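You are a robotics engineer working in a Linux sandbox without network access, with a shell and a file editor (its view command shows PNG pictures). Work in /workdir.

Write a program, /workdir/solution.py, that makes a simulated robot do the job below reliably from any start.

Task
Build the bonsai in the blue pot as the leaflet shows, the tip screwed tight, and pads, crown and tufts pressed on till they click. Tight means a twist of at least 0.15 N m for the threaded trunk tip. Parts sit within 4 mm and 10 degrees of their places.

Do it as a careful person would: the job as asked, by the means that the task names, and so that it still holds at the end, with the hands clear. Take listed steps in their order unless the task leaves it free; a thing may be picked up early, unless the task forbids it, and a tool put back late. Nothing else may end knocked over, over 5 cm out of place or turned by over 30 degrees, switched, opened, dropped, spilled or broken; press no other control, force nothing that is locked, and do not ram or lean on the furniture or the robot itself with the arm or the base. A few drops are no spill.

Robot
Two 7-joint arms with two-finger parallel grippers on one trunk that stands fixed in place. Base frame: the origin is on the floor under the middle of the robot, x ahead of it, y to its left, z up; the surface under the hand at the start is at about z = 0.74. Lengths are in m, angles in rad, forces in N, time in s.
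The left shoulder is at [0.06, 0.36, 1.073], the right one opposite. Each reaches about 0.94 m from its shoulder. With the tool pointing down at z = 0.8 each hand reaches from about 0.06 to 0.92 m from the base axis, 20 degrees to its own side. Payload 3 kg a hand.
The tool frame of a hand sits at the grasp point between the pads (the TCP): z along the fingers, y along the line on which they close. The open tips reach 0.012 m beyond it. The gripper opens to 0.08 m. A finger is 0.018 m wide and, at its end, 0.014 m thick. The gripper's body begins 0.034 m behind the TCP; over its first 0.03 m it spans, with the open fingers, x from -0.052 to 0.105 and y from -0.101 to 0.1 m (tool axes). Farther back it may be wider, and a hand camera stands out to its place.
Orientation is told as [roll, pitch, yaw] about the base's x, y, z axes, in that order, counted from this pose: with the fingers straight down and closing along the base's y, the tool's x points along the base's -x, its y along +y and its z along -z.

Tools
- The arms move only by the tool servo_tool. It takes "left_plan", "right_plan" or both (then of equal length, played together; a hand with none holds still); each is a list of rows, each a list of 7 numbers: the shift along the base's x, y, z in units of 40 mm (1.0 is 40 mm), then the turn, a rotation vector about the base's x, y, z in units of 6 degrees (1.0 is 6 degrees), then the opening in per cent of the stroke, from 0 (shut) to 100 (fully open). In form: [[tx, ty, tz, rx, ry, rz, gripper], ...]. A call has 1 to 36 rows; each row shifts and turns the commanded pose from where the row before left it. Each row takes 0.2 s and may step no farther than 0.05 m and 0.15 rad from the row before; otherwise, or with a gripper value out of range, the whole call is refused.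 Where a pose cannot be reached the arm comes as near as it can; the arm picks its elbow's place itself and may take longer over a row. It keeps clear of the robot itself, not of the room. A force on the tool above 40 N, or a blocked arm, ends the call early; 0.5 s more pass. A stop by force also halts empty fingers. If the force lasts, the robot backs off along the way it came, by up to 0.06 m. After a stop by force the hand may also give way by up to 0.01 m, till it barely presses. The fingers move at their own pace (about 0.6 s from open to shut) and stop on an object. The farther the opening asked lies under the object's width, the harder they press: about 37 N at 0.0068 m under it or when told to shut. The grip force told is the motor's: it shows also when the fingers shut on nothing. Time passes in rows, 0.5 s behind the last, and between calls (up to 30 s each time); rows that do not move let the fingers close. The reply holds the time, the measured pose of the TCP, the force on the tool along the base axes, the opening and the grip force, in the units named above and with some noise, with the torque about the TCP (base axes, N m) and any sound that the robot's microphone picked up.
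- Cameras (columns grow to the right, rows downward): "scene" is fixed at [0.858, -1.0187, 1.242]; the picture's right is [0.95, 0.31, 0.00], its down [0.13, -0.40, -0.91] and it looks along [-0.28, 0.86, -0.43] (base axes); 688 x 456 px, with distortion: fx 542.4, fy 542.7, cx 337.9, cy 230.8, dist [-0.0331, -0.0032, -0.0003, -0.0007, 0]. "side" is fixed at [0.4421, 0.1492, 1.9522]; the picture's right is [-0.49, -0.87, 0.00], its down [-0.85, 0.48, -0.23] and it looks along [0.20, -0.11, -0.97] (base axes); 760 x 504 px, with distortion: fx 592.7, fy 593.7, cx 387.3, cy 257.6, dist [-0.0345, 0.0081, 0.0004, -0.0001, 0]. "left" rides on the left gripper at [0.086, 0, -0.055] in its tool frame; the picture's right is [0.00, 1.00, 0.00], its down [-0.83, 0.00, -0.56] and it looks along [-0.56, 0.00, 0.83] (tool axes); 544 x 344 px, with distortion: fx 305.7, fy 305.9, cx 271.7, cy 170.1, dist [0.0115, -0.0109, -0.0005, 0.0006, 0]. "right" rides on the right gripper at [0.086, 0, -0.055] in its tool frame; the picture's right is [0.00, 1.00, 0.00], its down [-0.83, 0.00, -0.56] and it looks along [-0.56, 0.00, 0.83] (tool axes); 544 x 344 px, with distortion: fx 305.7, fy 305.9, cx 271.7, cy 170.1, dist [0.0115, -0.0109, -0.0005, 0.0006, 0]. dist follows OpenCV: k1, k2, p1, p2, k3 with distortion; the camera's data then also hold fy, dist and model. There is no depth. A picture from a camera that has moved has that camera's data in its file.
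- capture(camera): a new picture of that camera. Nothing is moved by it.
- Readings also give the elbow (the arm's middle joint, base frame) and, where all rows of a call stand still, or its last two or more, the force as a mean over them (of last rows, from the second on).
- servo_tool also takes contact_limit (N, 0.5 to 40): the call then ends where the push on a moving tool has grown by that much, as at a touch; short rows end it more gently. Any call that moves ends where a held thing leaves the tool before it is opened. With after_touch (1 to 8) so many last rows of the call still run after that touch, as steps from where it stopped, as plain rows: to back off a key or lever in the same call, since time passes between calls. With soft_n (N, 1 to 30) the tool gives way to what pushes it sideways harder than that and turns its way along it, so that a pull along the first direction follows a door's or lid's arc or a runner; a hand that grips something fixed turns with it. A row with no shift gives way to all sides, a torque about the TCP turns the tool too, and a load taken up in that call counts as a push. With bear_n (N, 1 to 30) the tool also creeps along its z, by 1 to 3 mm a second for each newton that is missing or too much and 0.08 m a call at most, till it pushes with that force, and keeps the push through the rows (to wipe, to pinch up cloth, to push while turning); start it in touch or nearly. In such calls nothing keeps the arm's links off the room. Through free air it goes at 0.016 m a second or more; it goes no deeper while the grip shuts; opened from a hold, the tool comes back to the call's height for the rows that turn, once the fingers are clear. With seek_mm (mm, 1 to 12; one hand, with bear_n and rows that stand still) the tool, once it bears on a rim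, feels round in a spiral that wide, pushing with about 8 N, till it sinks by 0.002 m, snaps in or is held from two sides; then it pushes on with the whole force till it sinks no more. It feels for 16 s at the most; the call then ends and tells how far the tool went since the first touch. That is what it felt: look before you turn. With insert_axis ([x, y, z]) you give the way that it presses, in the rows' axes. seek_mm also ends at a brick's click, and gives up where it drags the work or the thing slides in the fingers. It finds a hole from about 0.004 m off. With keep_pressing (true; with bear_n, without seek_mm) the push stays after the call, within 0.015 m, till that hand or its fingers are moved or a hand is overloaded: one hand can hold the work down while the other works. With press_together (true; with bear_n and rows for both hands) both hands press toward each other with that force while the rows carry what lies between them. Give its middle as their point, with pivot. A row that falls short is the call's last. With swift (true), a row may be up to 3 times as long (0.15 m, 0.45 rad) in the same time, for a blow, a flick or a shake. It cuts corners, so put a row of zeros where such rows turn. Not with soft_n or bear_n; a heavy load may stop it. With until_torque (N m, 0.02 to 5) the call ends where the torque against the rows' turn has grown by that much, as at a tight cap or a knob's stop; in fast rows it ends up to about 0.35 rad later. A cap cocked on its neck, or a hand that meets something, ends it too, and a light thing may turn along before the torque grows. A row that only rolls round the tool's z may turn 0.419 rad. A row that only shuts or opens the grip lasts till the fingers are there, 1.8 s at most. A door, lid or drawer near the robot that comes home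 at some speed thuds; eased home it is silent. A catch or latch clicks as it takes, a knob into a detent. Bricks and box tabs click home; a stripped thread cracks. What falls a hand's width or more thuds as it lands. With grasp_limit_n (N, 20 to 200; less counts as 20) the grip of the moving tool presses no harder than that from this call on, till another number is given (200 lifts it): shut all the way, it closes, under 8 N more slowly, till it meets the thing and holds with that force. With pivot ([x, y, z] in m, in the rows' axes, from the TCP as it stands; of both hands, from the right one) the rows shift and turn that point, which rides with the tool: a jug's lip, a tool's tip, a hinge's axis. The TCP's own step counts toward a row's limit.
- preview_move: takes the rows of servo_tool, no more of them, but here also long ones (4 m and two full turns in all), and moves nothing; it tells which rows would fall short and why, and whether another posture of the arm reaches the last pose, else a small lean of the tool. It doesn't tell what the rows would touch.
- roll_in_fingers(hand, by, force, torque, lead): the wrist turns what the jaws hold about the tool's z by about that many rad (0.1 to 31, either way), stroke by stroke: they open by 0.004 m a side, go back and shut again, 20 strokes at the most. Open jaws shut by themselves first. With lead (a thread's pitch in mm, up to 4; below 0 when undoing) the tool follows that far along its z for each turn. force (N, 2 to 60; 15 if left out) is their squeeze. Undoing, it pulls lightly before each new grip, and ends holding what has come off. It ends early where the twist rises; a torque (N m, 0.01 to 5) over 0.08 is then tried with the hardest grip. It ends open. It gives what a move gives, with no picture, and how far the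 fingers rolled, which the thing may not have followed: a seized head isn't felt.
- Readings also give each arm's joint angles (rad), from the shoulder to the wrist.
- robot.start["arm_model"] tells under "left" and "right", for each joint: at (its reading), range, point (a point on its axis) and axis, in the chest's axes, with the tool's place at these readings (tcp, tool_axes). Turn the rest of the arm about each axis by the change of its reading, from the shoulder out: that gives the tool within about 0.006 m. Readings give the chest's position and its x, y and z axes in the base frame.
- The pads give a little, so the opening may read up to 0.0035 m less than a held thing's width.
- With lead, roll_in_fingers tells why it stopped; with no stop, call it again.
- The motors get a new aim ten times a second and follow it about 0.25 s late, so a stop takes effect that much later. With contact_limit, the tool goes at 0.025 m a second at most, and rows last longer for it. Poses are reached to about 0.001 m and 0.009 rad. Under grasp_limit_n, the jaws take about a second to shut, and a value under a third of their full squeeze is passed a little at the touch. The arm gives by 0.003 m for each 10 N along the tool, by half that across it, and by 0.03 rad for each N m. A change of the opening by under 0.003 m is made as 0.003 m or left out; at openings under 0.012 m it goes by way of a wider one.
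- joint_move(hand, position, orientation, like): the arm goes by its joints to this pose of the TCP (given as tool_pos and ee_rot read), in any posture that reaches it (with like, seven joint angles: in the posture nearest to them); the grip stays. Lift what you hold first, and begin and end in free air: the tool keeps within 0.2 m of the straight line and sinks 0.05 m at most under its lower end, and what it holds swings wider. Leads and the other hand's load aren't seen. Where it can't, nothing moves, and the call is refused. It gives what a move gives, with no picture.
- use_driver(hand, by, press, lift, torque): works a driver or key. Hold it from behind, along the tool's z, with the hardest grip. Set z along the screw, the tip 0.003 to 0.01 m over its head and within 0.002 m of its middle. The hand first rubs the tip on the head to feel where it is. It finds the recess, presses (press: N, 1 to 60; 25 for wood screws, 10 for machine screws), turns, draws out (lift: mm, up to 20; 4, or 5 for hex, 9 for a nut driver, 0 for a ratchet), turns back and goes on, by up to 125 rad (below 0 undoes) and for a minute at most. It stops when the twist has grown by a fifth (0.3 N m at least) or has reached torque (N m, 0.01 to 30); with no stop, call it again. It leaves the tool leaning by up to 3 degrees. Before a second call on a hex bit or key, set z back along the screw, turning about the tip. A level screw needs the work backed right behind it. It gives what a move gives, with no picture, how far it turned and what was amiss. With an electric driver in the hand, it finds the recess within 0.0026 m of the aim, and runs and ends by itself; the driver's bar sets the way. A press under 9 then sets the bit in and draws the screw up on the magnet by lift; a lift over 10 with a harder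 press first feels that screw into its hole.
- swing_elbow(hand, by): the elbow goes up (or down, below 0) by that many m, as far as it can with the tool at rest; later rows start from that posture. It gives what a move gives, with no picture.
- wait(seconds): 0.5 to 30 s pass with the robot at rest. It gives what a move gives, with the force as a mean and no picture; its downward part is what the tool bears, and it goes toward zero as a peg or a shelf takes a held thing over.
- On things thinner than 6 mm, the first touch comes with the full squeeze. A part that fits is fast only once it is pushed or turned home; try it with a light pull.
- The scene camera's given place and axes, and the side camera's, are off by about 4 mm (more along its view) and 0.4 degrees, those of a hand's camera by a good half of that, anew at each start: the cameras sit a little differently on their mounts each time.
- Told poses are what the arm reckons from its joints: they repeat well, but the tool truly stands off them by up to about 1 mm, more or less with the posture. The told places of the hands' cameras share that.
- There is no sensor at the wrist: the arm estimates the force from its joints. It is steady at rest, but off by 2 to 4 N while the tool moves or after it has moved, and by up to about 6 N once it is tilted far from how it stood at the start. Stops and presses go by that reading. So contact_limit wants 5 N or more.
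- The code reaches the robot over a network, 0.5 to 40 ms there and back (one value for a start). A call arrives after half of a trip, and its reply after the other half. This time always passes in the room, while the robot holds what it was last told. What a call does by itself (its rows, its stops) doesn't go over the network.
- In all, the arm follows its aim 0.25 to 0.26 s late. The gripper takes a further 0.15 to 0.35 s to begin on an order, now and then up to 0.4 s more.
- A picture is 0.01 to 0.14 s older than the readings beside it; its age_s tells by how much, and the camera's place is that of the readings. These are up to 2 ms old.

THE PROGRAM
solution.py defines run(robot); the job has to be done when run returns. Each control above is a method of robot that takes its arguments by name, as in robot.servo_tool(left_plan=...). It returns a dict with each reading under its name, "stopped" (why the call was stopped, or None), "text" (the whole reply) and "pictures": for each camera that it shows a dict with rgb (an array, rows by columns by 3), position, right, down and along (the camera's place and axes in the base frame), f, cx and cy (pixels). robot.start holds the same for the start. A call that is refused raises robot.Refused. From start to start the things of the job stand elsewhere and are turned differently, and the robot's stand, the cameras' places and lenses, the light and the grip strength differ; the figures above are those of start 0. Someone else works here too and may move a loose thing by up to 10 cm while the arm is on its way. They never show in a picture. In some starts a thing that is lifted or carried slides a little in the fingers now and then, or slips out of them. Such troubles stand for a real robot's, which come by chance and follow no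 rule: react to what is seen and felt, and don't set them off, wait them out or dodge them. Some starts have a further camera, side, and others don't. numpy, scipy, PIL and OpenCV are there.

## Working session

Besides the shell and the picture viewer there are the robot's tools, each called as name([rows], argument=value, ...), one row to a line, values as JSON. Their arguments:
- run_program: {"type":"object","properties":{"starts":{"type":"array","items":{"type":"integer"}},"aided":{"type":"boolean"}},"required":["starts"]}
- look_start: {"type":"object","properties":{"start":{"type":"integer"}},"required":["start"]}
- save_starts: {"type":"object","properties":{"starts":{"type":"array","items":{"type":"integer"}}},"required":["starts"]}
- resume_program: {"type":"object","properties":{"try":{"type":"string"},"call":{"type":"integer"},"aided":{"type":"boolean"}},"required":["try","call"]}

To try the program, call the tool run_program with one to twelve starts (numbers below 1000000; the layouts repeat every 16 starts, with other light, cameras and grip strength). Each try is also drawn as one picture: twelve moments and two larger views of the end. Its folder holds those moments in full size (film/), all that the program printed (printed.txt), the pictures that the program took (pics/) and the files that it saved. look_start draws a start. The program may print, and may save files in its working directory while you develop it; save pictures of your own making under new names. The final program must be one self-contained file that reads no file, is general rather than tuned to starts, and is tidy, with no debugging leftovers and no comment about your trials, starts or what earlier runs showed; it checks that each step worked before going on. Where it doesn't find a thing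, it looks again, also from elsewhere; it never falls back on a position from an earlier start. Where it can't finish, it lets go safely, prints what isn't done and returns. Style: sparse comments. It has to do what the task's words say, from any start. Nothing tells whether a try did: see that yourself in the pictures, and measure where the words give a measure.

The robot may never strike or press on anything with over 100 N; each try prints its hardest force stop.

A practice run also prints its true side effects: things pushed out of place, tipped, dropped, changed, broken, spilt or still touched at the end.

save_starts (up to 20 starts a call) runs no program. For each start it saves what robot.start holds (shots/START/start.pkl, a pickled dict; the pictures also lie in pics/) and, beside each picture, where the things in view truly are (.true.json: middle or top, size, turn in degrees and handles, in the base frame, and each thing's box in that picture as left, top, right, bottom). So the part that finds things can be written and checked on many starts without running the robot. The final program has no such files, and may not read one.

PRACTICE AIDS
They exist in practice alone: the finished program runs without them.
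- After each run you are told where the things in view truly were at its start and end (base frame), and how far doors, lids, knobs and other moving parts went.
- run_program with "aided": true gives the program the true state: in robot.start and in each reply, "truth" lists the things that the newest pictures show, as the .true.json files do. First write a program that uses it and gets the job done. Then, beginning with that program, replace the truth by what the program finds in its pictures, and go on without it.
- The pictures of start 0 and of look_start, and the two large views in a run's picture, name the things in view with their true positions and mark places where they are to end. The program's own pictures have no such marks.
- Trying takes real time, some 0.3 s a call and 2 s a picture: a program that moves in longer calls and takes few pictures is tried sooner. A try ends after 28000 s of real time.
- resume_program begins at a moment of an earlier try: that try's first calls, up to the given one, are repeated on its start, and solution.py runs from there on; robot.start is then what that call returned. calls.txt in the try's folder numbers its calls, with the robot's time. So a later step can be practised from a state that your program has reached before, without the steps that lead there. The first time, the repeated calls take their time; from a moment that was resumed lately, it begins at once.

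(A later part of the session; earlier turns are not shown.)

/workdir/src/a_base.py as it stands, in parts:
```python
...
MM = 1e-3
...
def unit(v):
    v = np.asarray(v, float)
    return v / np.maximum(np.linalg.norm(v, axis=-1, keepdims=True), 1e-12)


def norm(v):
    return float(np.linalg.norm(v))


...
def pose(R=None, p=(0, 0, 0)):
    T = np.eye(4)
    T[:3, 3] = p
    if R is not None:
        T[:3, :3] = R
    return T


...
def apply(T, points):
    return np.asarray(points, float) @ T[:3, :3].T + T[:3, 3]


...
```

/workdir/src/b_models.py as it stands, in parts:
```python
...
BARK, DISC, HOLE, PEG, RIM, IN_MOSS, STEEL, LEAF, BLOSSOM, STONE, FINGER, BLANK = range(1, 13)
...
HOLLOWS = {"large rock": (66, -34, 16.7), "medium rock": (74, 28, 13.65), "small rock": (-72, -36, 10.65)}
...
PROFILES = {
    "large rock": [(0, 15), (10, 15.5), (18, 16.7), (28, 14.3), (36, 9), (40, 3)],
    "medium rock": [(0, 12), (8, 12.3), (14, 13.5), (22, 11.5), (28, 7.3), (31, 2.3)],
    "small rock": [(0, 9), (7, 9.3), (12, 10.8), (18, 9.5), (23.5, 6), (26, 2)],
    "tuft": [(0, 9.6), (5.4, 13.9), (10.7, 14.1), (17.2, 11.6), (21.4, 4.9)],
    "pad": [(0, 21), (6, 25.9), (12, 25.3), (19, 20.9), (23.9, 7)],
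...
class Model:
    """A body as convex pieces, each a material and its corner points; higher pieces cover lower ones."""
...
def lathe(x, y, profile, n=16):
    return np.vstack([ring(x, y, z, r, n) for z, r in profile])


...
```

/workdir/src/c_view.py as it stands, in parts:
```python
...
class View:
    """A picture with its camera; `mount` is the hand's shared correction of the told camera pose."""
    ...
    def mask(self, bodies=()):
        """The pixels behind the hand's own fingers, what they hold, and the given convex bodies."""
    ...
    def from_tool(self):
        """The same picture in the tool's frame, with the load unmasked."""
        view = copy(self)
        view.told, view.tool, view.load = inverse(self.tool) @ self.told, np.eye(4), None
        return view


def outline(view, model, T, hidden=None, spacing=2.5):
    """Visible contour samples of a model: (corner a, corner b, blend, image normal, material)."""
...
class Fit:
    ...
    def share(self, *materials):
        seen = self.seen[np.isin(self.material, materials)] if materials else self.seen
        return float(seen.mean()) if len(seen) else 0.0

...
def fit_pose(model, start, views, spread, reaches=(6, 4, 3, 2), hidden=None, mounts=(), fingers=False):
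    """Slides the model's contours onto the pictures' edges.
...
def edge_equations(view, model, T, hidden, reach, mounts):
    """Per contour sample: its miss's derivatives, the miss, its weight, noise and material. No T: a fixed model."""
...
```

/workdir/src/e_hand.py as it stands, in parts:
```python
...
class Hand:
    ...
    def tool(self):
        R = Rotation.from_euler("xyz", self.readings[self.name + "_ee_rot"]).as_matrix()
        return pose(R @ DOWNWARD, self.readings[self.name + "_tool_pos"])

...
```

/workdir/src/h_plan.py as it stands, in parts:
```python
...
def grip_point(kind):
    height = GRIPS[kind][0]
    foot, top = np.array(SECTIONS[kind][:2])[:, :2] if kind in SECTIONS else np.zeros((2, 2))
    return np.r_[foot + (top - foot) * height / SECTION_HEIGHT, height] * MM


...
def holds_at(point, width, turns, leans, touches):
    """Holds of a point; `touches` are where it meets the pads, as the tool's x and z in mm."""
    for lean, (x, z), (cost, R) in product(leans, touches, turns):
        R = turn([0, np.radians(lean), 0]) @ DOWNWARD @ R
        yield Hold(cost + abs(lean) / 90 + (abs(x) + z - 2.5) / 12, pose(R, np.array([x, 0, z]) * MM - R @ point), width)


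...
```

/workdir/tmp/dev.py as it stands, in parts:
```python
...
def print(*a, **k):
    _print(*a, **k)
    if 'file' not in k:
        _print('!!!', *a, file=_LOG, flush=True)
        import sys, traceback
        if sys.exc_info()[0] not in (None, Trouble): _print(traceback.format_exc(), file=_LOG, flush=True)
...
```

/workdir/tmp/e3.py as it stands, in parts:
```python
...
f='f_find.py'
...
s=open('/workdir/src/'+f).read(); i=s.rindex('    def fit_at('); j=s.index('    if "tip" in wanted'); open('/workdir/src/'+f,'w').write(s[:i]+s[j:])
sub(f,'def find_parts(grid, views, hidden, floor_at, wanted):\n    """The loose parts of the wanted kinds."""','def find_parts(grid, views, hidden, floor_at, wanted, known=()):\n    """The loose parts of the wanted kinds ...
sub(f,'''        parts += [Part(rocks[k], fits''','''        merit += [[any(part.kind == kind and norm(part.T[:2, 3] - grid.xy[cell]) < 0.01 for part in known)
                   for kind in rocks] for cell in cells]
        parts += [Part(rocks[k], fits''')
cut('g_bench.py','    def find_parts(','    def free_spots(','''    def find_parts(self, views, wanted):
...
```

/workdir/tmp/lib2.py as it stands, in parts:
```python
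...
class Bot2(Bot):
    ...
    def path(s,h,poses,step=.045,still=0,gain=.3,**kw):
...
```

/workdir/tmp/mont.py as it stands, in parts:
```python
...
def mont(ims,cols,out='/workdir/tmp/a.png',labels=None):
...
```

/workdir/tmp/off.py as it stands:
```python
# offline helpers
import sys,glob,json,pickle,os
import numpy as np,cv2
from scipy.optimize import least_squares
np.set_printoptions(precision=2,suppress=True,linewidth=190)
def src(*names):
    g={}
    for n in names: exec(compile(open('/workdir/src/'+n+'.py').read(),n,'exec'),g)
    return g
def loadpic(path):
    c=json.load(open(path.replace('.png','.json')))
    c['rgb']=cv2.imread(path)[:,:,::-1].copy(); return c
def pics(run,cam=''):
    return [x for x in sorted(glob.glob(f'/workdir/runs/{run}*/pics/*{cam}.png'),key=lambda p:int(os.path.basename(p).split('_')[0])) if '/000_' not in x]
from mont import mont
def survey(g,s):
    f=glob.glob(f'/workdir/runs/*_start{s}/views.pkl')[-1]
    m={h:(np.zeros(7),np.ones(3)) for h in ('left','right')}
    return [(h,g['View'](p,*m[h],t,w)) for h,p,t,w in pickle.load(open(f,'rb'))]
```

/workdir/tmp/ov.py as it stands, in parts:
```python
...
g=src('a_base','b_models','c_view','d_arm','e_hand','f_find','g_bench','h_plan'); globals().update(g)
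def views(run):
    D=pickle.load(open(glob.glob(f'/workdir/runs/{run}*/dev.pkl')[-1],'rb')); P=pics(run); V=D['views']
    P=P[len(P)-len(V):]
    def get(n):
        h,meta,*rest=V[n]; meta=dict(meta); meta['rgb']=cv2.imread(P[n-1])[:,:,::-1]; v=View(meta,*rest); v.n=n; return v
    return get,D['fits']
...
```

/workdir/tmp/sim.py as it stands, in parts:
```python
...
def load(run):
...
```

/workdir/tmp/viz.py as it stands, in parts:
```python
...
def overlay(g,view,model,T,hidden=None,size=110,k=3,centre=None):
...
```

View /workdir/tmp/a.png

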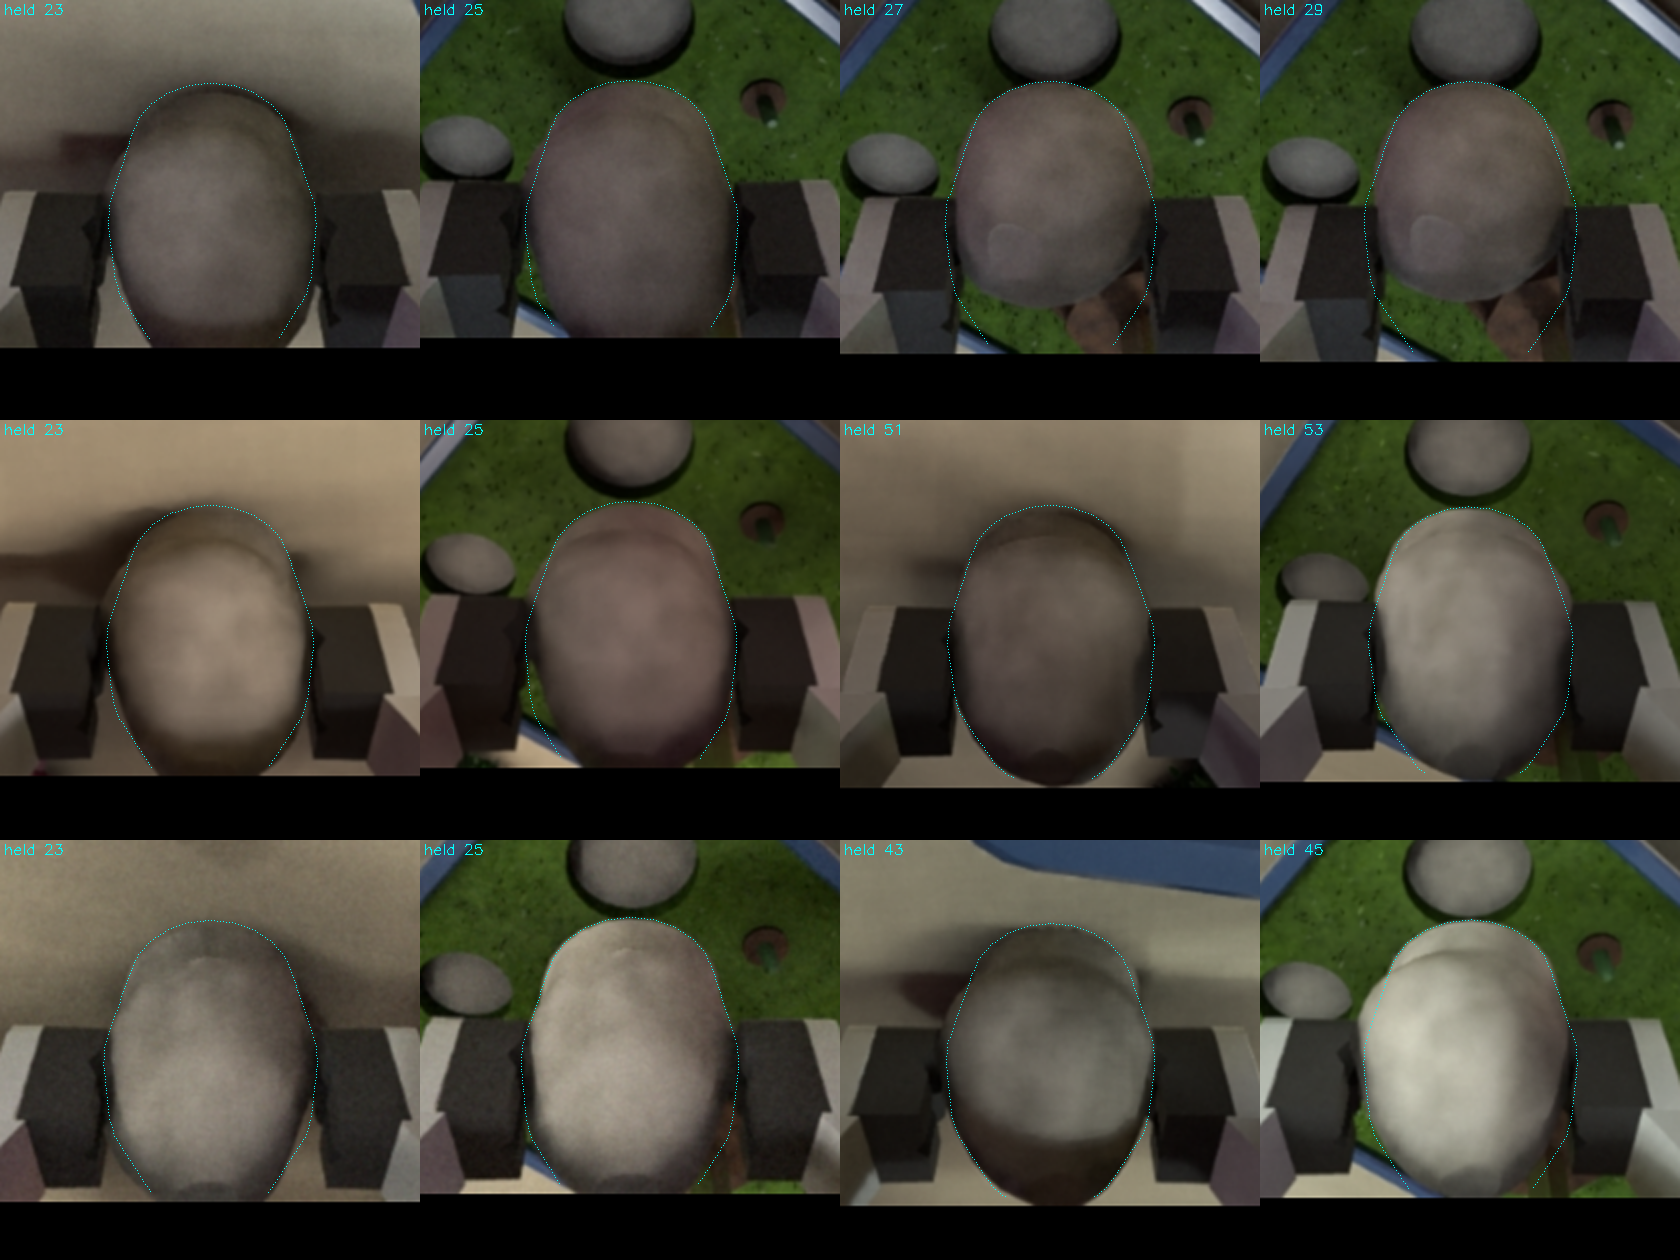

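```bash
cd /workdir/tmp; cat viz.py; cat > q20.py <<'E'
# rock episodes: foot based estimate vs probes
from ov import *
import re
def episodes(run):
    eps=[]; cur=None
    for l in open(f'/workdir/runs/{run}/log.txt'):
        m=re.search(r'plan (\w+ rock)',l)
        if m: cur=dict(kind=m[1],held=[],probes=[],run=run); eps.append(cur)
        elif 'plan ' in l or l.startswith('!!!'): cur=None
        if cur is None: continue
        m=re.search(r'held \[(\d+)\]',l)
        if m and not cur['probes'] and int(m[1]) not in cur['held']: cur['held'].append(int(m[1]))
        m=re.search(r'lowered to (\S+) .* off \[(.*?)\]mm',l)
        if m and len(cur['probes'])<6: cur['probes'].append(np.array(m[2].split(),float))
    return [e for e in eps if len(e['held'])==3 and e['probes']]
runs=[os.path.basename(d) for d in sorted(glob.glob('/workdir/runs/03[049]_start*'))]
out=[]
for r in runs:
    eps=episodes(r)
    if not eps: continue
    get,fits=views(r)
    for e in eps:
        e['views']=[get(n) for n in e['held']]
        e['start']=[f for f in fits if f[0]=='held' and f[1][-1]==e['held'][0]][0][4]
        e['raw']=[(dict(rgb=cv2.imread(pics(r)[len(pics(r))-len(pickle.load(open(f'/workdir/runs/{r}/dev.pkl','rb'))['views'])+v.n-1])[:,:,::-1]),) for v in e['views']][:0]
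        for v in e['views']: v.layers={}
        e['views']=[v.__dict__ for v in e['views']]
        out.append(e)
pickle.dump(out,open('rocks.pkl','wb')); print(len(out))
E
python3 q20.py
```

```text
import numpy as np,cv2
def overlay(g,view,model,T,hidden=None,size=110,k=3,centre=None):
    o=g['outline'](view,model,T,hidden,1.5)
    c=view.project(g['apply'](T,(model.points.min(0)+model.points.max(0))/2) if centre is None else centre)
    x0,y0=(int(v) for v in np.round(np.clip(c-size/2,-size,1000)))
    im=cv2.copyMakeBorder(np.uint8(np.clip(view.rgb[...,::-1],0,255)),size,1200,size,1200,0)[y0+size:y0+2*size,x0+size:x0+2*size]
    im=cv2.resize(im,None,fx=k,fy=k,interpolation=cv2.INTER_CUBIC)
    if o is not None:
        a,b,bl,n,m=o; uv=view.project(g['apply'](T,model.points[a]+(model.points[b]-model.points[a])*bl[:,None]))
        for p in (uv-[x0,y0]+.5)*k-.5:
            if 0<=p[0]<size*k-1 and 0<=p[1]<size*k-1: im[int(p[1]+.5),int(p[0]+.5)]=(255,255,0)
    return im
64
```

```bash
cd /workdir/tmp; cat > q21.py <<'E'
from ov import *
E=pickle.load(open('rocks.pkl','rb'))
def V(d):
    v=View.__new__(View); v.__dict__.update(d); return v
FOOT=13
g['MATERIALS'][FOOT]=np.zeros(3); g['ROUGHNESS']=np.r_[g['ROUGHNESS'],0.2*MM]; g['ROUGHNESS'][STONE]=2.5*MM
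g['COVERS']+= [(STONE,FOOT),(FOOT,STONE)]
def rock(kind,dr=0,body=True):
    P=PROFILES[kind]
    return Model([(FOOT,lathe(0,0,[(0,P[0][1]+dr),(P[1][0]-2,P[0][1]+dr)],48)),(STONE if body else BLANK,lathe(0,0,[(z,r+(0 if body else 1.5)) for z,r in P[1:]],24))])
if __name__=='__main__':
  ims=[];lab=[]
  for kind in HOLLOWS:
    es=[e for e in E if e['kind']==kind]
    for e in es[-int(sys.argv[1]):][:3]:
      for k in (0,2):
        v=V(e['views'][k]).from_tool(); m=rock(kind)
        f=fit_pose(m,e['start'],[v],np.array([.003,.002,.003,.01,.01,.01]),(14,10,6,4,3,2))
        ims.append(overlay(g,v,m,f.T,None,100,3,apply(f.T,[0,0,0])*.5+.5*(f.T[:3,3]+[.02,0,0]))); lab.append(f"{e['run'][-3:]} {f.share(FOOT):.2f} n{(f.material==FOOT).sum()}")
  mont(ims,6,labels=lab)
E
python3 q21.py 6
```

```text
(no output)
```

View /workdir/tmp/a.png

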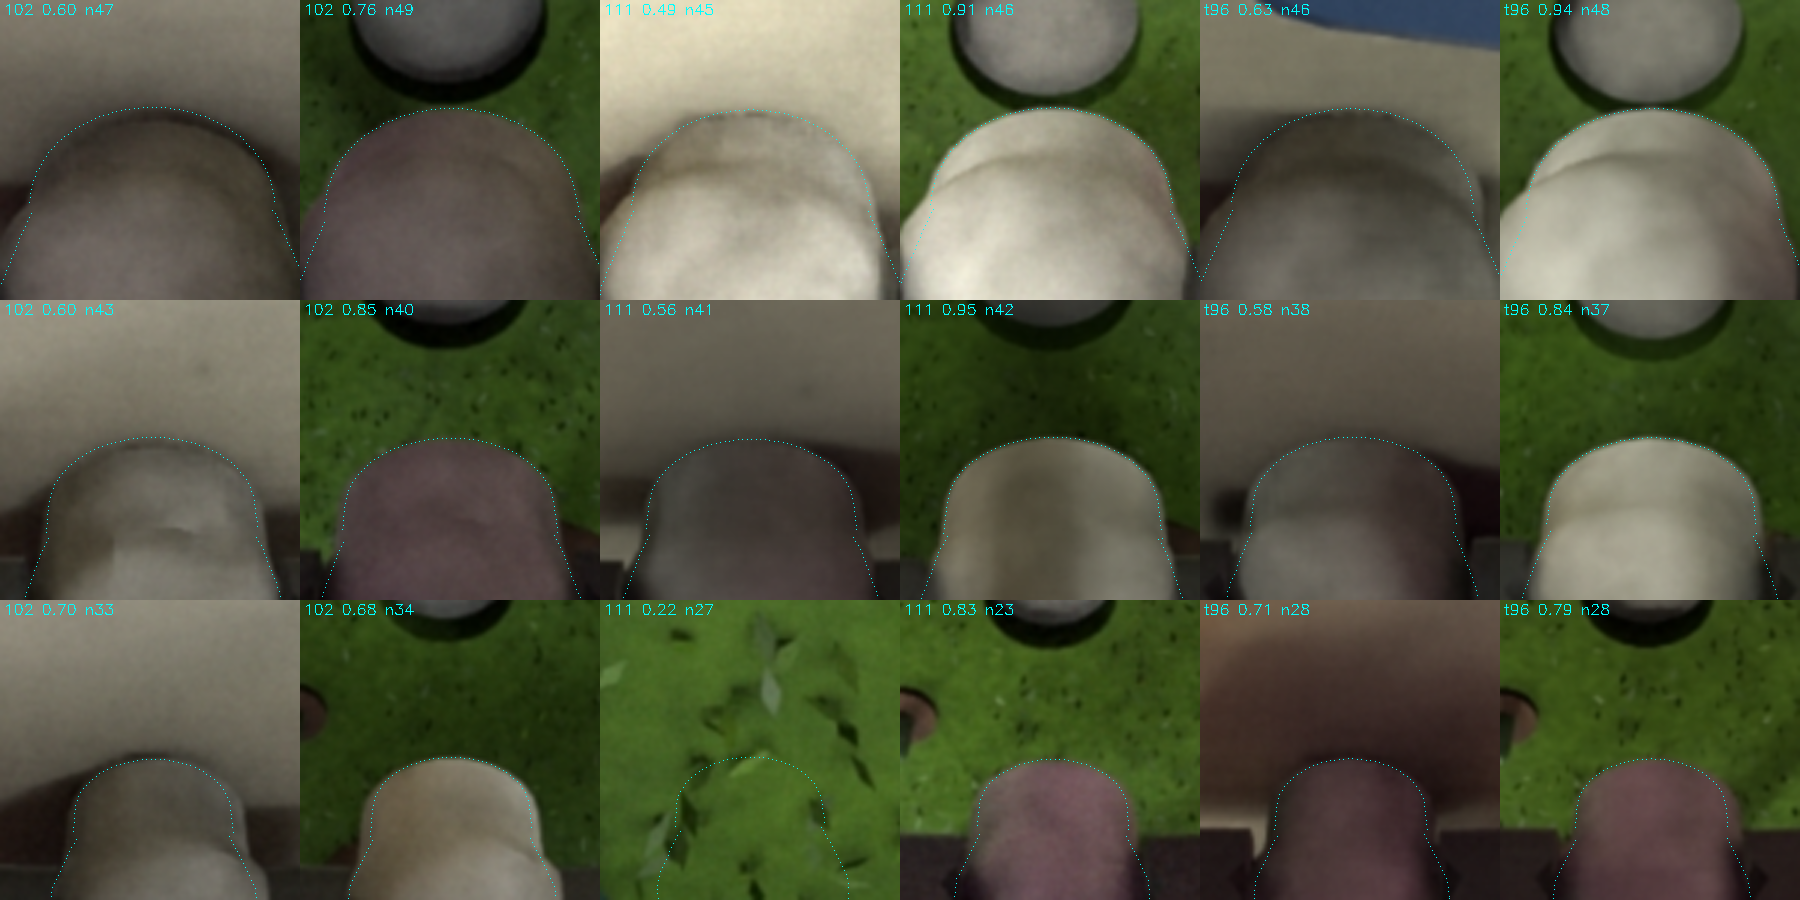

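```bash
cd /workdir/tmp; cat > q22.py <<'E'
from q21 import *
def rock2(kind,r0,r1,h):
    P=PROFILES[kind]
    return Model([(FOOT,lathe(0,0,[(0,r0),(h,r1)],48)),(BLANK,lathe(0,0,[(h+1,r1+.5)]+[(z,r+1.5) for z,r in P[2:]],24))])
def upfit(m,e,k,sz,mix=None):
    vv=V(e['views'][k]); v=vv.from_tool()
    # work in a frame with z up
    R=pose(vv.tool[:3,:3]); v.told=R@v.told; v.tool=R
    S=R@e['start']
    f=fit_pose(m,S,[v],np.array([.003,.003,sz,.002,.002,.002]),(14,10,6,4,3,2))
    eq=edge_equations(v,m,f.T,v.mask(),2,())
    return f,S,eq,R
if __name__=='__main__':
 for mix in ((0,0,0),(0.6,-1,0.6)):
  g['MATERIALS'][FOOT]=np.array(mix,float)
  for kind in HOLLOWS:
    es=[e for e in E if e['kind']==kind][-14:]; b=PROFILES[kind][0][1]; res=[]
    for d0 in (-.6,-.3,0,.3):
      for d1 in (0,.4,.8,1.2):
        m=rock2(kind,b+d0,b+d1,7); sh=[]
        for e in es:
            f,S,eq,R=upfit(m,e,2,.0001)
            if eq is not None: sh.append(np.mean(np.where(eq[2]>.2,np.minimum(np.abs(eq[1]),1.5),1.5)))
        res.append((round(float(np.median(sh)),2),d0,d1))
    print(mix,kind,sorted(res)[:4])
E
python3 q22.py
```

```text
(0, 0, 0) large rock [(0.42, 0.3, 1.2), (0.49, 0, 1.2), (0.5, 0.3, 0.8), (0.52, -0.3, 1.2)]
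(0, 0, 0) medium rock [(0.54, 0.3, 1.2), (0.55, 0.3, 0.8), (0.56, 0.3, 0.4), (0.58, 0.3, 0)]
(0, 0, 0) small rock [(0.41, 0.3, 0.8), (0.41, 0.3, 1.2), (0.45, 0.3, 0.4), (0.47, 0.3, 0)]
(0.6, -1, 0.6) large rock [(0.45, 0.3, 1.2), (0.51, 0, 1.2), (0.53, -0.6, 1.2), (0.53, -0.3, 1.2)]
(0.6, -1, 0.6) medium rock [(0.56, 0.3, 1.2), (0.58, 0.3, 0.4), (0.58, 0.3, 0.8), (0.59, 0.3, 0)]
(0.6, -1, 0.6) small rock [(0.46, 0.3, 1.2), (0.47, 0.3, 0.8), (0.48, 0.3, 0.4), (0.5, 0.3, 0)]
```

```bash
cd /workdir/tmp; cat > q23.py <<'E'
from q22 import *
g['MATERIALS'][FOOT]=np.zeros(3)
for kind in HOLLOWS:
    es=[e for e in E if e['kind']==kind]; b=PROFILES[kind][0][1]; res=[]
    for d0 in (.2,.5,.8):
      for d1 in (.8,1.2,1.6,2.0):
        m=rock2(kind,b+d0,b+d1,7); sh=[]
        for e in es[-14:]:
            f,S,eq,R=upfit(m,e,2,.0001)
            if eq is not None: sh.append(np.mean(np.where(eq[2]>.2,np.minimum(np.abs(eq[1]),1.5),1.5)))
        res.append((round(float(np.median(sh)),2),d0,d1))
    print(kind,sorted(res)[:4]); _,d0,d1=min(res); m=rock2(kind,b+d0,b+d1,7)
    for e in es:
        f,S,eq,R=upfit(m,e,2,.0001); f1=upfit(m,e,1,.0001)[0]; fz=upfit(m,e,2,.003)[0]
        old=R@e['views'][2]['load'][1]; d=(f.T[:3,3]-old[:3,3])*1e3
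        print(e['run'][-5:],f'{f.share():.2f}','d',d[:2].round(1),'z',round((fz.T[2,3]-S[2,3])*1e3,1),' '.join(f"{'IN ' if p[2]<3 else ''}{norm(p[:2]+d[:2]):.1f}/{norm(p[:2]):.1f}({p[2]:.0f})" for p in e['probes']))
E
python3 q23.py
```

```text
large rock [(0.22, 0.8, 2.0), (0.25, 0.8, 1.6), (0.29, 0.5, 2.0), (0.29, 0.8, 1.2)]
art64 1.00 d [1.  2.7] z 1.4 2.5/0.9(7) IN 1.6/1.8(1)
art67 1.00 d [-0.  1.] z 1.7 IN 0.4/0.6(-1)
art69 0.82 d [-2.3  2.7] z -0.7 3.4/0.3(8) 5.6/2.1(8) 1.1/3.3(6) 2.6/1.0(7) 3.6/2.5(6) 6.4/2.9(8)
art69 1.00 d [ 0.1 -2.2] z 1.0 1.3/1.1(6) IN 0.9/1.4(0)
art71 1.00 d [ 0.5 -1.4] z -0.1 1.7/0.2(8) 2.2/1.2(8) 2.2/1.6(8) 4.0/2.6(9) IN 0.7/1.0(2)
art75 1.00 d [-0.1  1.9] z 1.1 IN 1.0/0.9(-0)
art79 1.00 d [-0.3  1.8] z 0.3 1.3/0.6(7) IN 1.8/1.3(3)
art80 1.00 d [1.2 1.2] z 1.6 1.2/0.5(5) IN 0.6/1.1(-1)
art82 1.00 d [0.7 1.6] z 1.2 1.5/0.4(4) IN 0.8/2.5(2)
art84 1.00 d [-0.4  0.8] z 0.6 1.3/0.8(9) 2.5/2.1(8) 2.6/2.5(10) 1.3/2.2(10) 2.8/1.9(8) 4.1/4.0(5)
art85 0.97 d [ 1.8 -2.3] z 1.7 IN 2.6/0.4(-1)
art86 1.00 d [-1.2 -2.3] z 1.5 IN 1.8/0.8(-0)
art87 1.00 d [1.5 0. ] z 1.5 1.3/0.2(5) 1.5/1.3(5) 1.5/1.1(4) 3.1/1.8(7) 1.1/0.8(3) IN 1.0/1.7(1)
art88 1.00 d [0.5 1.3] z 1.7 IN 1.4/0.1(1)
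art95 1.00 d [1.3 0.3] z 2.0 1.4/0.1(4) 0.5/0.9(4) 2.4/1.2(5) 3.6/2.8(6) IN 1.3/1.6(-1)
rt100 1.00 d [1.8 0.9] z 2.1 IN 1.8/0.4(-1)
rt101 0.87 d [ 2.2 -1.4] z 1.7 2.4/0.3(5) 1.6/2.4(5) 4.4/2.2(6) 3.5/1.9(6) IN 1.4/2.4(-2)
rt102 0.88 d [-1.3 -2.4] z 1.5 2.3/0.6(4) 1.6/1.3(5) 2.2/2.4(7) 0.9/1.9(7) 3.4/1.1(9) 4.0/1.4(9)
rt111 1.00 d [0.4 1.1] z 0.6 IN 1.0/0.4(1)
art96 1.00 d [-0.3  0.9] z 1.1 IN 0.8/0.4(-1)
art97 1.00 d [2.3 0.4] z 1.9 1.8/0.6(5) 2.1/1.4(6) 4.5/2.1(8) 3.5/1.4(8) IN 1.0/1.4(2)
art98 1.00 d [2.4 0.1] z 1.4 2.0/0.4(5) 2.3/1.9(6) 5.0/2.6(6) 4.3/2.4(6) IN 0.4/2.3(-1)
art99 1.00 d [0.5 1.2] z 1.0 IN 1.2/0.3(-1)
medium rock [(0.26, 0.8, 2.0), (0.27, 0.8, 1.6), (0.28, 0.8, 1.2), (0.3, 0.8, 0.8)]
art64 0.97 d [-1.6  3. ] z 1.6 2.5/0.9(5) IN 1.5/1.8(-0)
art67 0.00 d [0. 0.] z 0.0 1.0/1.0(4) 1.7/1.7(6) IN 1.5/1.5(-1)
art69 0.97 d [ 2.6 -0.5] z -0.6 2.3/0.5(7) 4.7/2.0(8) IN 1.1/1.7(1)
art71 1.00 d [-0.5  0.9] z 1.7 IN 1.5/0.6(-1)
art75 1.00 d [-3.1  0.2] z 1.5 IN 2.0/1.1(-0)
art79 1.00 d [0.5 1. ] z 0.9 IN 1.3/1.0(-0)
art80 1.00 d [-0.1  0.8] z 1.5 IN 0.9/0.1(-1)
art82 1.00 d [-0.7  1.5] z 1.3 IN 1.4/0.3(-0)
art85 0.94 d [-0.2 -0.3] z 1.0 0.5/0.3(5) 1.8/1.9(6) IN 1.2/1.1(-1)
art86 1.00 d [ 0.6 -1.9] z 1.7 IN 1.6/0.4(-0)
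art87 1.00 d [-0.7  0.5] z 1.7 IN 1.0/0.3(-1)
art88 0.98 d [-0.5 -1.6] z -1.5 IN 1.6/0.5(-0)
art95 1.00 d [0.7 1. ] z 2.2 IN 1.7/0.6(-1)
rt100 0.92 d [1.2 0.4] z 1.1 IN 1.7/0.5(-0)
rt101 0.97 d [2.  0.3] z 1.2 2.1/0.1(5) 2.4/1.8(6) 4.2/2.2(7) 4.0/2.5(7) IN 0.9/1.1(-0)
rt102 0.97 d [ 1.1 -2.5] z 2.1 IN 2.7/0.2(-1)
rt111 1.00 d [-1.   1.5] z 1.3 IN 2.3/0.6(-0)
art96 1.00 d [-0.1  1.4] z 1.6 IN 1.7/0.9(-0)
art97 0.00 d [0. 0.] z 0.0 IN 0.5/0.5(-0)
art98 1.00 d [-0.7  0.9] z 1.3 IN 1.3/0.4(-0)
art99 0.00 d [0. 0.] z 0.0 IN 0.5/0.5(-1)
small rock [(0.22, 0.8, 1.6), (0.23, 0.8, 0.8), (0.23, 0.8, 1.2), (0.23, 0.8, 2.0)]
art64 1.00 d [ 1.4 -0.3] z 1.1 IN 1.0/0.4(-1)
art67 1.00 d [ 1.3 -1.8] z 1.6 IN 1.7/0.8(-1)
art71 0.96 d [ 1.1 -0.1] z 1.2 1.5/0.6(5) 1.0/1.0(5) IN 2.6/1.7(0)
art75 1.00 d [1.6 1.4] z 1.0 IN 1.9/0.4(-1)
art79 1.00 d [ 0.6 -0.1] z 0.4 1.0/0.6(6) IN 1.0/1.4(0)
art80 1.00 d [ 1.  -0.7] z 0.9 IN 1.5/0.5(-1)
art82 0.94 d [-0.9 -0.5] z 0.2 IN 0.1/0.9(1)
art85 1.00 d [-0.2  0.8] z -0.7 IN 1.0/0.5(2)
art86 1.00 d [-0.9  0.2] z 1.0 IN 1.6/0.8(-1)
art87 0.93 d [ 0.9 -1. ] z 1.5 IN 1.4/0.0(-1)
art88 0.94 d [-0.1 -0.5] z 0.8 IN 0.8/0.3(-1)
art95 1.00 d [ 0.8 -0.1] z 1.1 IN 1.5/0.8(-1)
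rt100 1.00 d [ 0.2 -0.5] z 0.6 IN 1.2/0.7(-2)
rt101 1.00 d [1.1 0.5] z 0.0 IN 1.0/0.4(-0)
rt102 0.94 d [-0.8  0.1] z 1.8 IN 0.9/0.3(-1)
rt111 1.00 d [ 1.2 -1.1] z 1.1 2.0/0.4(5) IN 0.5/1.4(-0)
art96 1.00 d [ 1.1 -0.3] z 1.0 IN 1.4/0.5(-1)
art97 1.00 d [0.5 0. ] z 0.5 IN 0.8/0.3(-1)
art98 1.00 d [ 0.2 -0.7] z 1.0 IN 0.6/0.1(-1)
art99 1.00 d [ 1.1 -1.9] z 1.1 IN 1.9/0.5(-1)
```

```bash
cd /workdir/tmp; cat > q24.py <<'E'
from q22 import *
from scipy.optimize import minimize
g['MATERIALS'][FOOT]=np.zeros(3)
for d0,d1 in ((.8,1.8),(1.2,2.2),(1.5,2.2)):
  rows=[]; zs=[];ms=[]
  for kind in HOLLOWS:
    es=[e for e in E if e['kind']==kind and not (e['run'][-2:] in ('69','84') )]; b=PROFILES[kind][0][1]; m=rock2(kind,b+d0,b+d1,7)
    for e in es:
        f,S,eq,R=upfit(m,e,2,.0001); fz=upfit(m,e,2,.003)[0]
        if f.share()<.7: continue
        zs.append((fz.T[2,3]-S[2,3])*1e3); ms.append(np.mean(np.where(eq[2]>.2,np.minimum(np.abs(eq[1]),1.5),1.5)))
        old=R@e['views'][2]['load'][1]; d=(f.T[:3,3]-old[:3,3])*1e3
        y=unit(R[:2,1]); x=np.array([y[1],-y[0]]); x*=np.sign(x@R[:2,0])
        for i,p in enumerate(e['probes'][:2 if e['run'].endswith('102') else 6]): rows.append([p[:2]@x,p[:2]@y,d[:2]@x,d[:2]@y,p[2]<3,i==0])
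  A=np.array(rows,float)
  def nll(q,w):
    r=np.hypot(A[:,0]+w[0]*A[:,2]+q[0],A[:,1]+w[1]*A[:,3]+q[1]); pr=np.clip(1/(1+np.exp((r-q[2])/q[3])),.02,.98)
    return -np.sum(np.log(np.where(A[:,4]>0,pr,1-pr)))
  print(d0,d1,'z',np.mean(zs).round(2),np.std(zs).round(2),'miss',np.median(ms).round(2),'d mean',A[A[:,5]>0,2:4].mean(0),'sd',A[A[:,5]>0,2:4].std(0),len(A))
  for w in ((0,0),(1,1),(1,0),(0,1),(.5,1)):
    o=minimize(nll,[0,0,1.6,.4],args=(w,),method='Nelder-Mead'); print('  ',w,round(o.fun,1),o.x)
E
python3 q24.py
```

```text
0.8 1.8 z 1.2 0.68 miss 0.24 d mean [-1.22  0.13] sd [0.96 0.7 ] 98
   (0, 0) 61.8 [-0.39  0.32  1.41  1.02]
   (1, 1) 51.4 [ 0.25 -0.11  1.72  0.62]
   (1, 0) 55.5 [0.56 0.24 1.52 0.76]
   (0, 1) 59.7 [-0.8   0.08  1.6   0.92]
   (0.5, 1) 52.8 [-0.29 -0.11  1.5   0.56]
1.2 2.2 z 0.2 0.62 miss 0.14 d mean [-1.7   0.13] sd [0.96 0.71] 98
   (0, 0) 61.8 [-0.39  0.32  1.41  1.02]
   (1, 1) 51.7 [ 0.73 -0.09  1.73  0.62]
   (1, 0) 55.5 [1.04 0.24 1.53 0.76]
   (0, 1) 60.0 [-0.59  0.23  1.56  0.93]
   (0.5, 1) 53.1 [-0.06 -0.1   1.51  0.56]
1.5 2.2 z -0.48 0.75 miss 0.21 d mean [-2.07  0.13] sd [0.97 0.72] 98
   (0, 0) 61.8 [-0.39  0.32  1.41  1.02]
   (1, 1) 52.0 [ 1.09 -0.01  1.75  0.63]
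   (1, 0) 55.6 [1.4  0.24 1.54 0.77]
   (0, 1) 59.9 [-0.87  0.01  1.65  0.95]
   (0.5, 1) 53.2 [ 0.11 -0.1   1.53  0.56]
```

```bash
cd /workdir/tmp; grep -h 'plan .* rock' ../runs/03[049]_*/log.txt | sed -E 's/.*plan (\w+) rock.*lean (\S+) w .* at \[(.*)\] drop.*/\1 \2 \3/' | sort | uniq -c | sort -k2,2 -k1,1nr; for s in 030_start67 039_start97 039_start99; do grep 'plan medium' ../runs/$s/log.txt | cut -c1-100; done; cat > q25.py <<'E'
from q22 import *
for kind in HOLLOWS:
    R=HOLLOWS[kind][2]; m=Model([(FOOT,lathe(0,0,[(1,R-.55),(7,R+.45)],48)),(BLANK,lathe(0,0,[(8,R+1)]+[(z,r+1.5) for z,r in PROFILES[kind][2:]],24))])
    v=V(E[0]['views'][2]).from_tool(); o=[]
    for lean in (-29,-22,-15,-8,0,8,15,22):
        h=next(holds_at(grip_point(kind),.03,[(0,np.eye(3))],[lean],[(0,7.5)])); s=outline(v,m,h.T,v.mask()); o.append((lean,round(np.degrees(np.arctan2(-h.T[0,2],-h.T[2,2]))),0 if s is None else len(s[0])))
    print(kind,o)
E
python3 q25.py
```

```text
     23 large -8 0.  0.  7.5
      1 large -0 0.  0.  7.5
     19 medium -0 0.  0.  7.5
      2 medium -0 0.  0.  2.5
      1 medium -36 -4.  0.  8.
      1 medium -49 -4.  0.  8.
      1 medium -55 -4.  0.  8.
      1 medium 8 0.  0.  7.5
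     15 small -0 0.  0.  7.5
      5 small -8 0.  0.  7.5
      2 small -29 -4.  0.  8.
      1 small -0 4. 0. 8.
[190|35|c85] plan medium rock right cost 2.88 lean -36 w 28 at [-4.  0.  8.] drop 0 from [872.4 -17.
[169|49|c94] plan medium rock right cost 1.98 lean -49 w 28 at [-4.  0.  8.] drop 0 from [ 295.3 -32
[223|40|c111] plan medium rock right cost 2.43 lean -55 w 28 at [-4.  0.  8.] drop 0 from [870.6 -19
large rock [(-29, -29, 0), (-22, -22, 19), (-15, -15, 31), (-8, -8, 37), (0, 0, 43), (8, 8, 47), (15, 15, 50), (22, 22, 52)]
medium rock [(-29, -29, 1), (-22, -22, 20), (-15, -15, 29), (-8, -8, 35), (0, 0, 39), (8, 8, 43), (15, 15, 44), (22, 22, 45)]
small rock [(-29, -29, 5), (-22, -22, 19), (-15, -15, 25), (-8, -8, 30), (0, 0, 34), (8, 8, 36), (15, 15, 38), (22, 22, 40)]
```

```bash
cd /workdir; python3 - <<'E'
import re,glob
for f in sorted(glob.glob('runs/03[49]_start*/log.txt')):
    cur=None; S={}
    for l in open(f):
        m=re.search(r'== (\d+) (pad on the )?(\w+)',l)
        if m: cur=m[3] if m[3] in('red','yellow','blue','white','orange') else None; 
        if m and cur: S.setdefault(cur,[]).append('|')
        if cur is None: continue
        if 'straighten' in l: S[cur].append('s')
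        if 'seek 6' in l: S[cur].append('K')
        m=re.search(r'built \[.*\]mm \[.* (\S+) *\]deg share (\S+) n(\d+)',l.replace(' ]',']'))
        if m: S[cur].append(f'{float(m[1]):.1f}'+('?' if int(m[3])<35 else ''))
    print(f[5:-8][-5:],'; '.join(k[0]+' '+' '.join(v) for k,v in S.items() if any(abs(float(x.rstrip('?')))>1.1 for x in v if x not in '|sK')))
E
```

```text
art80 r | | 0.3 | 0.5 -2.5 K -0.0 | 0.3 0.4 0.1
art82 
art84 
art85 r | -0.2 | 1.2 1.1 -0.0 | 0.6 0.2 K -0.1; y | -1.8 | -0.8 -0.9 K | -0.5 -0.7 K 0.0 | 3.6 3.7 -0.1
art86 y | -1.6 | -0.5 -0.4 -0.1 | -2.5 -3.3 K -0.1; b | 3.3 | 2.0 2.5 K 0.0 | 2.0 2.3 -0.0
art87 
art88 b | 1.8 | 1.8 1.9 -0.0 | 0.8 0.9 K 0.0
art95 
rt100 
rt101 r | -1.2 | -1.3 -1.3 K s -1.2 | -1.6 -1.9 K s -1.3 -1.9 -1.2; o | 0.1 | 0.3 -0.4 K s -1.7?
rt102 b | 1.1 | 0.9 0.8 K s 0.9 | 0.8 0.8 s -2.9?
rt111 b | 1.6 | 1.8 1.8 s 1.2 | 1.4 1.6 K s 1.4
art96 o | 0.1 | 0.9 1.2 K s -0.1?
art97 y | -0.1 | -0.1 -0.2 K s 0.6 | | -0.1 -0.1 s -1.9? 2.8? 0.5?; b | | 2.9 | 3.0 3.1 s 2.7 2.1 2.7 | 2.8 2.7 s 2.8 2.3 1.7
art98 w | 1.3 | 1.0 0.8 s 1.7
art99 w | -0.0 | 0.6 0.1 s 1.8?; o | 0.1 | 0.4 0.6 K s -2.9? -0.0?
```

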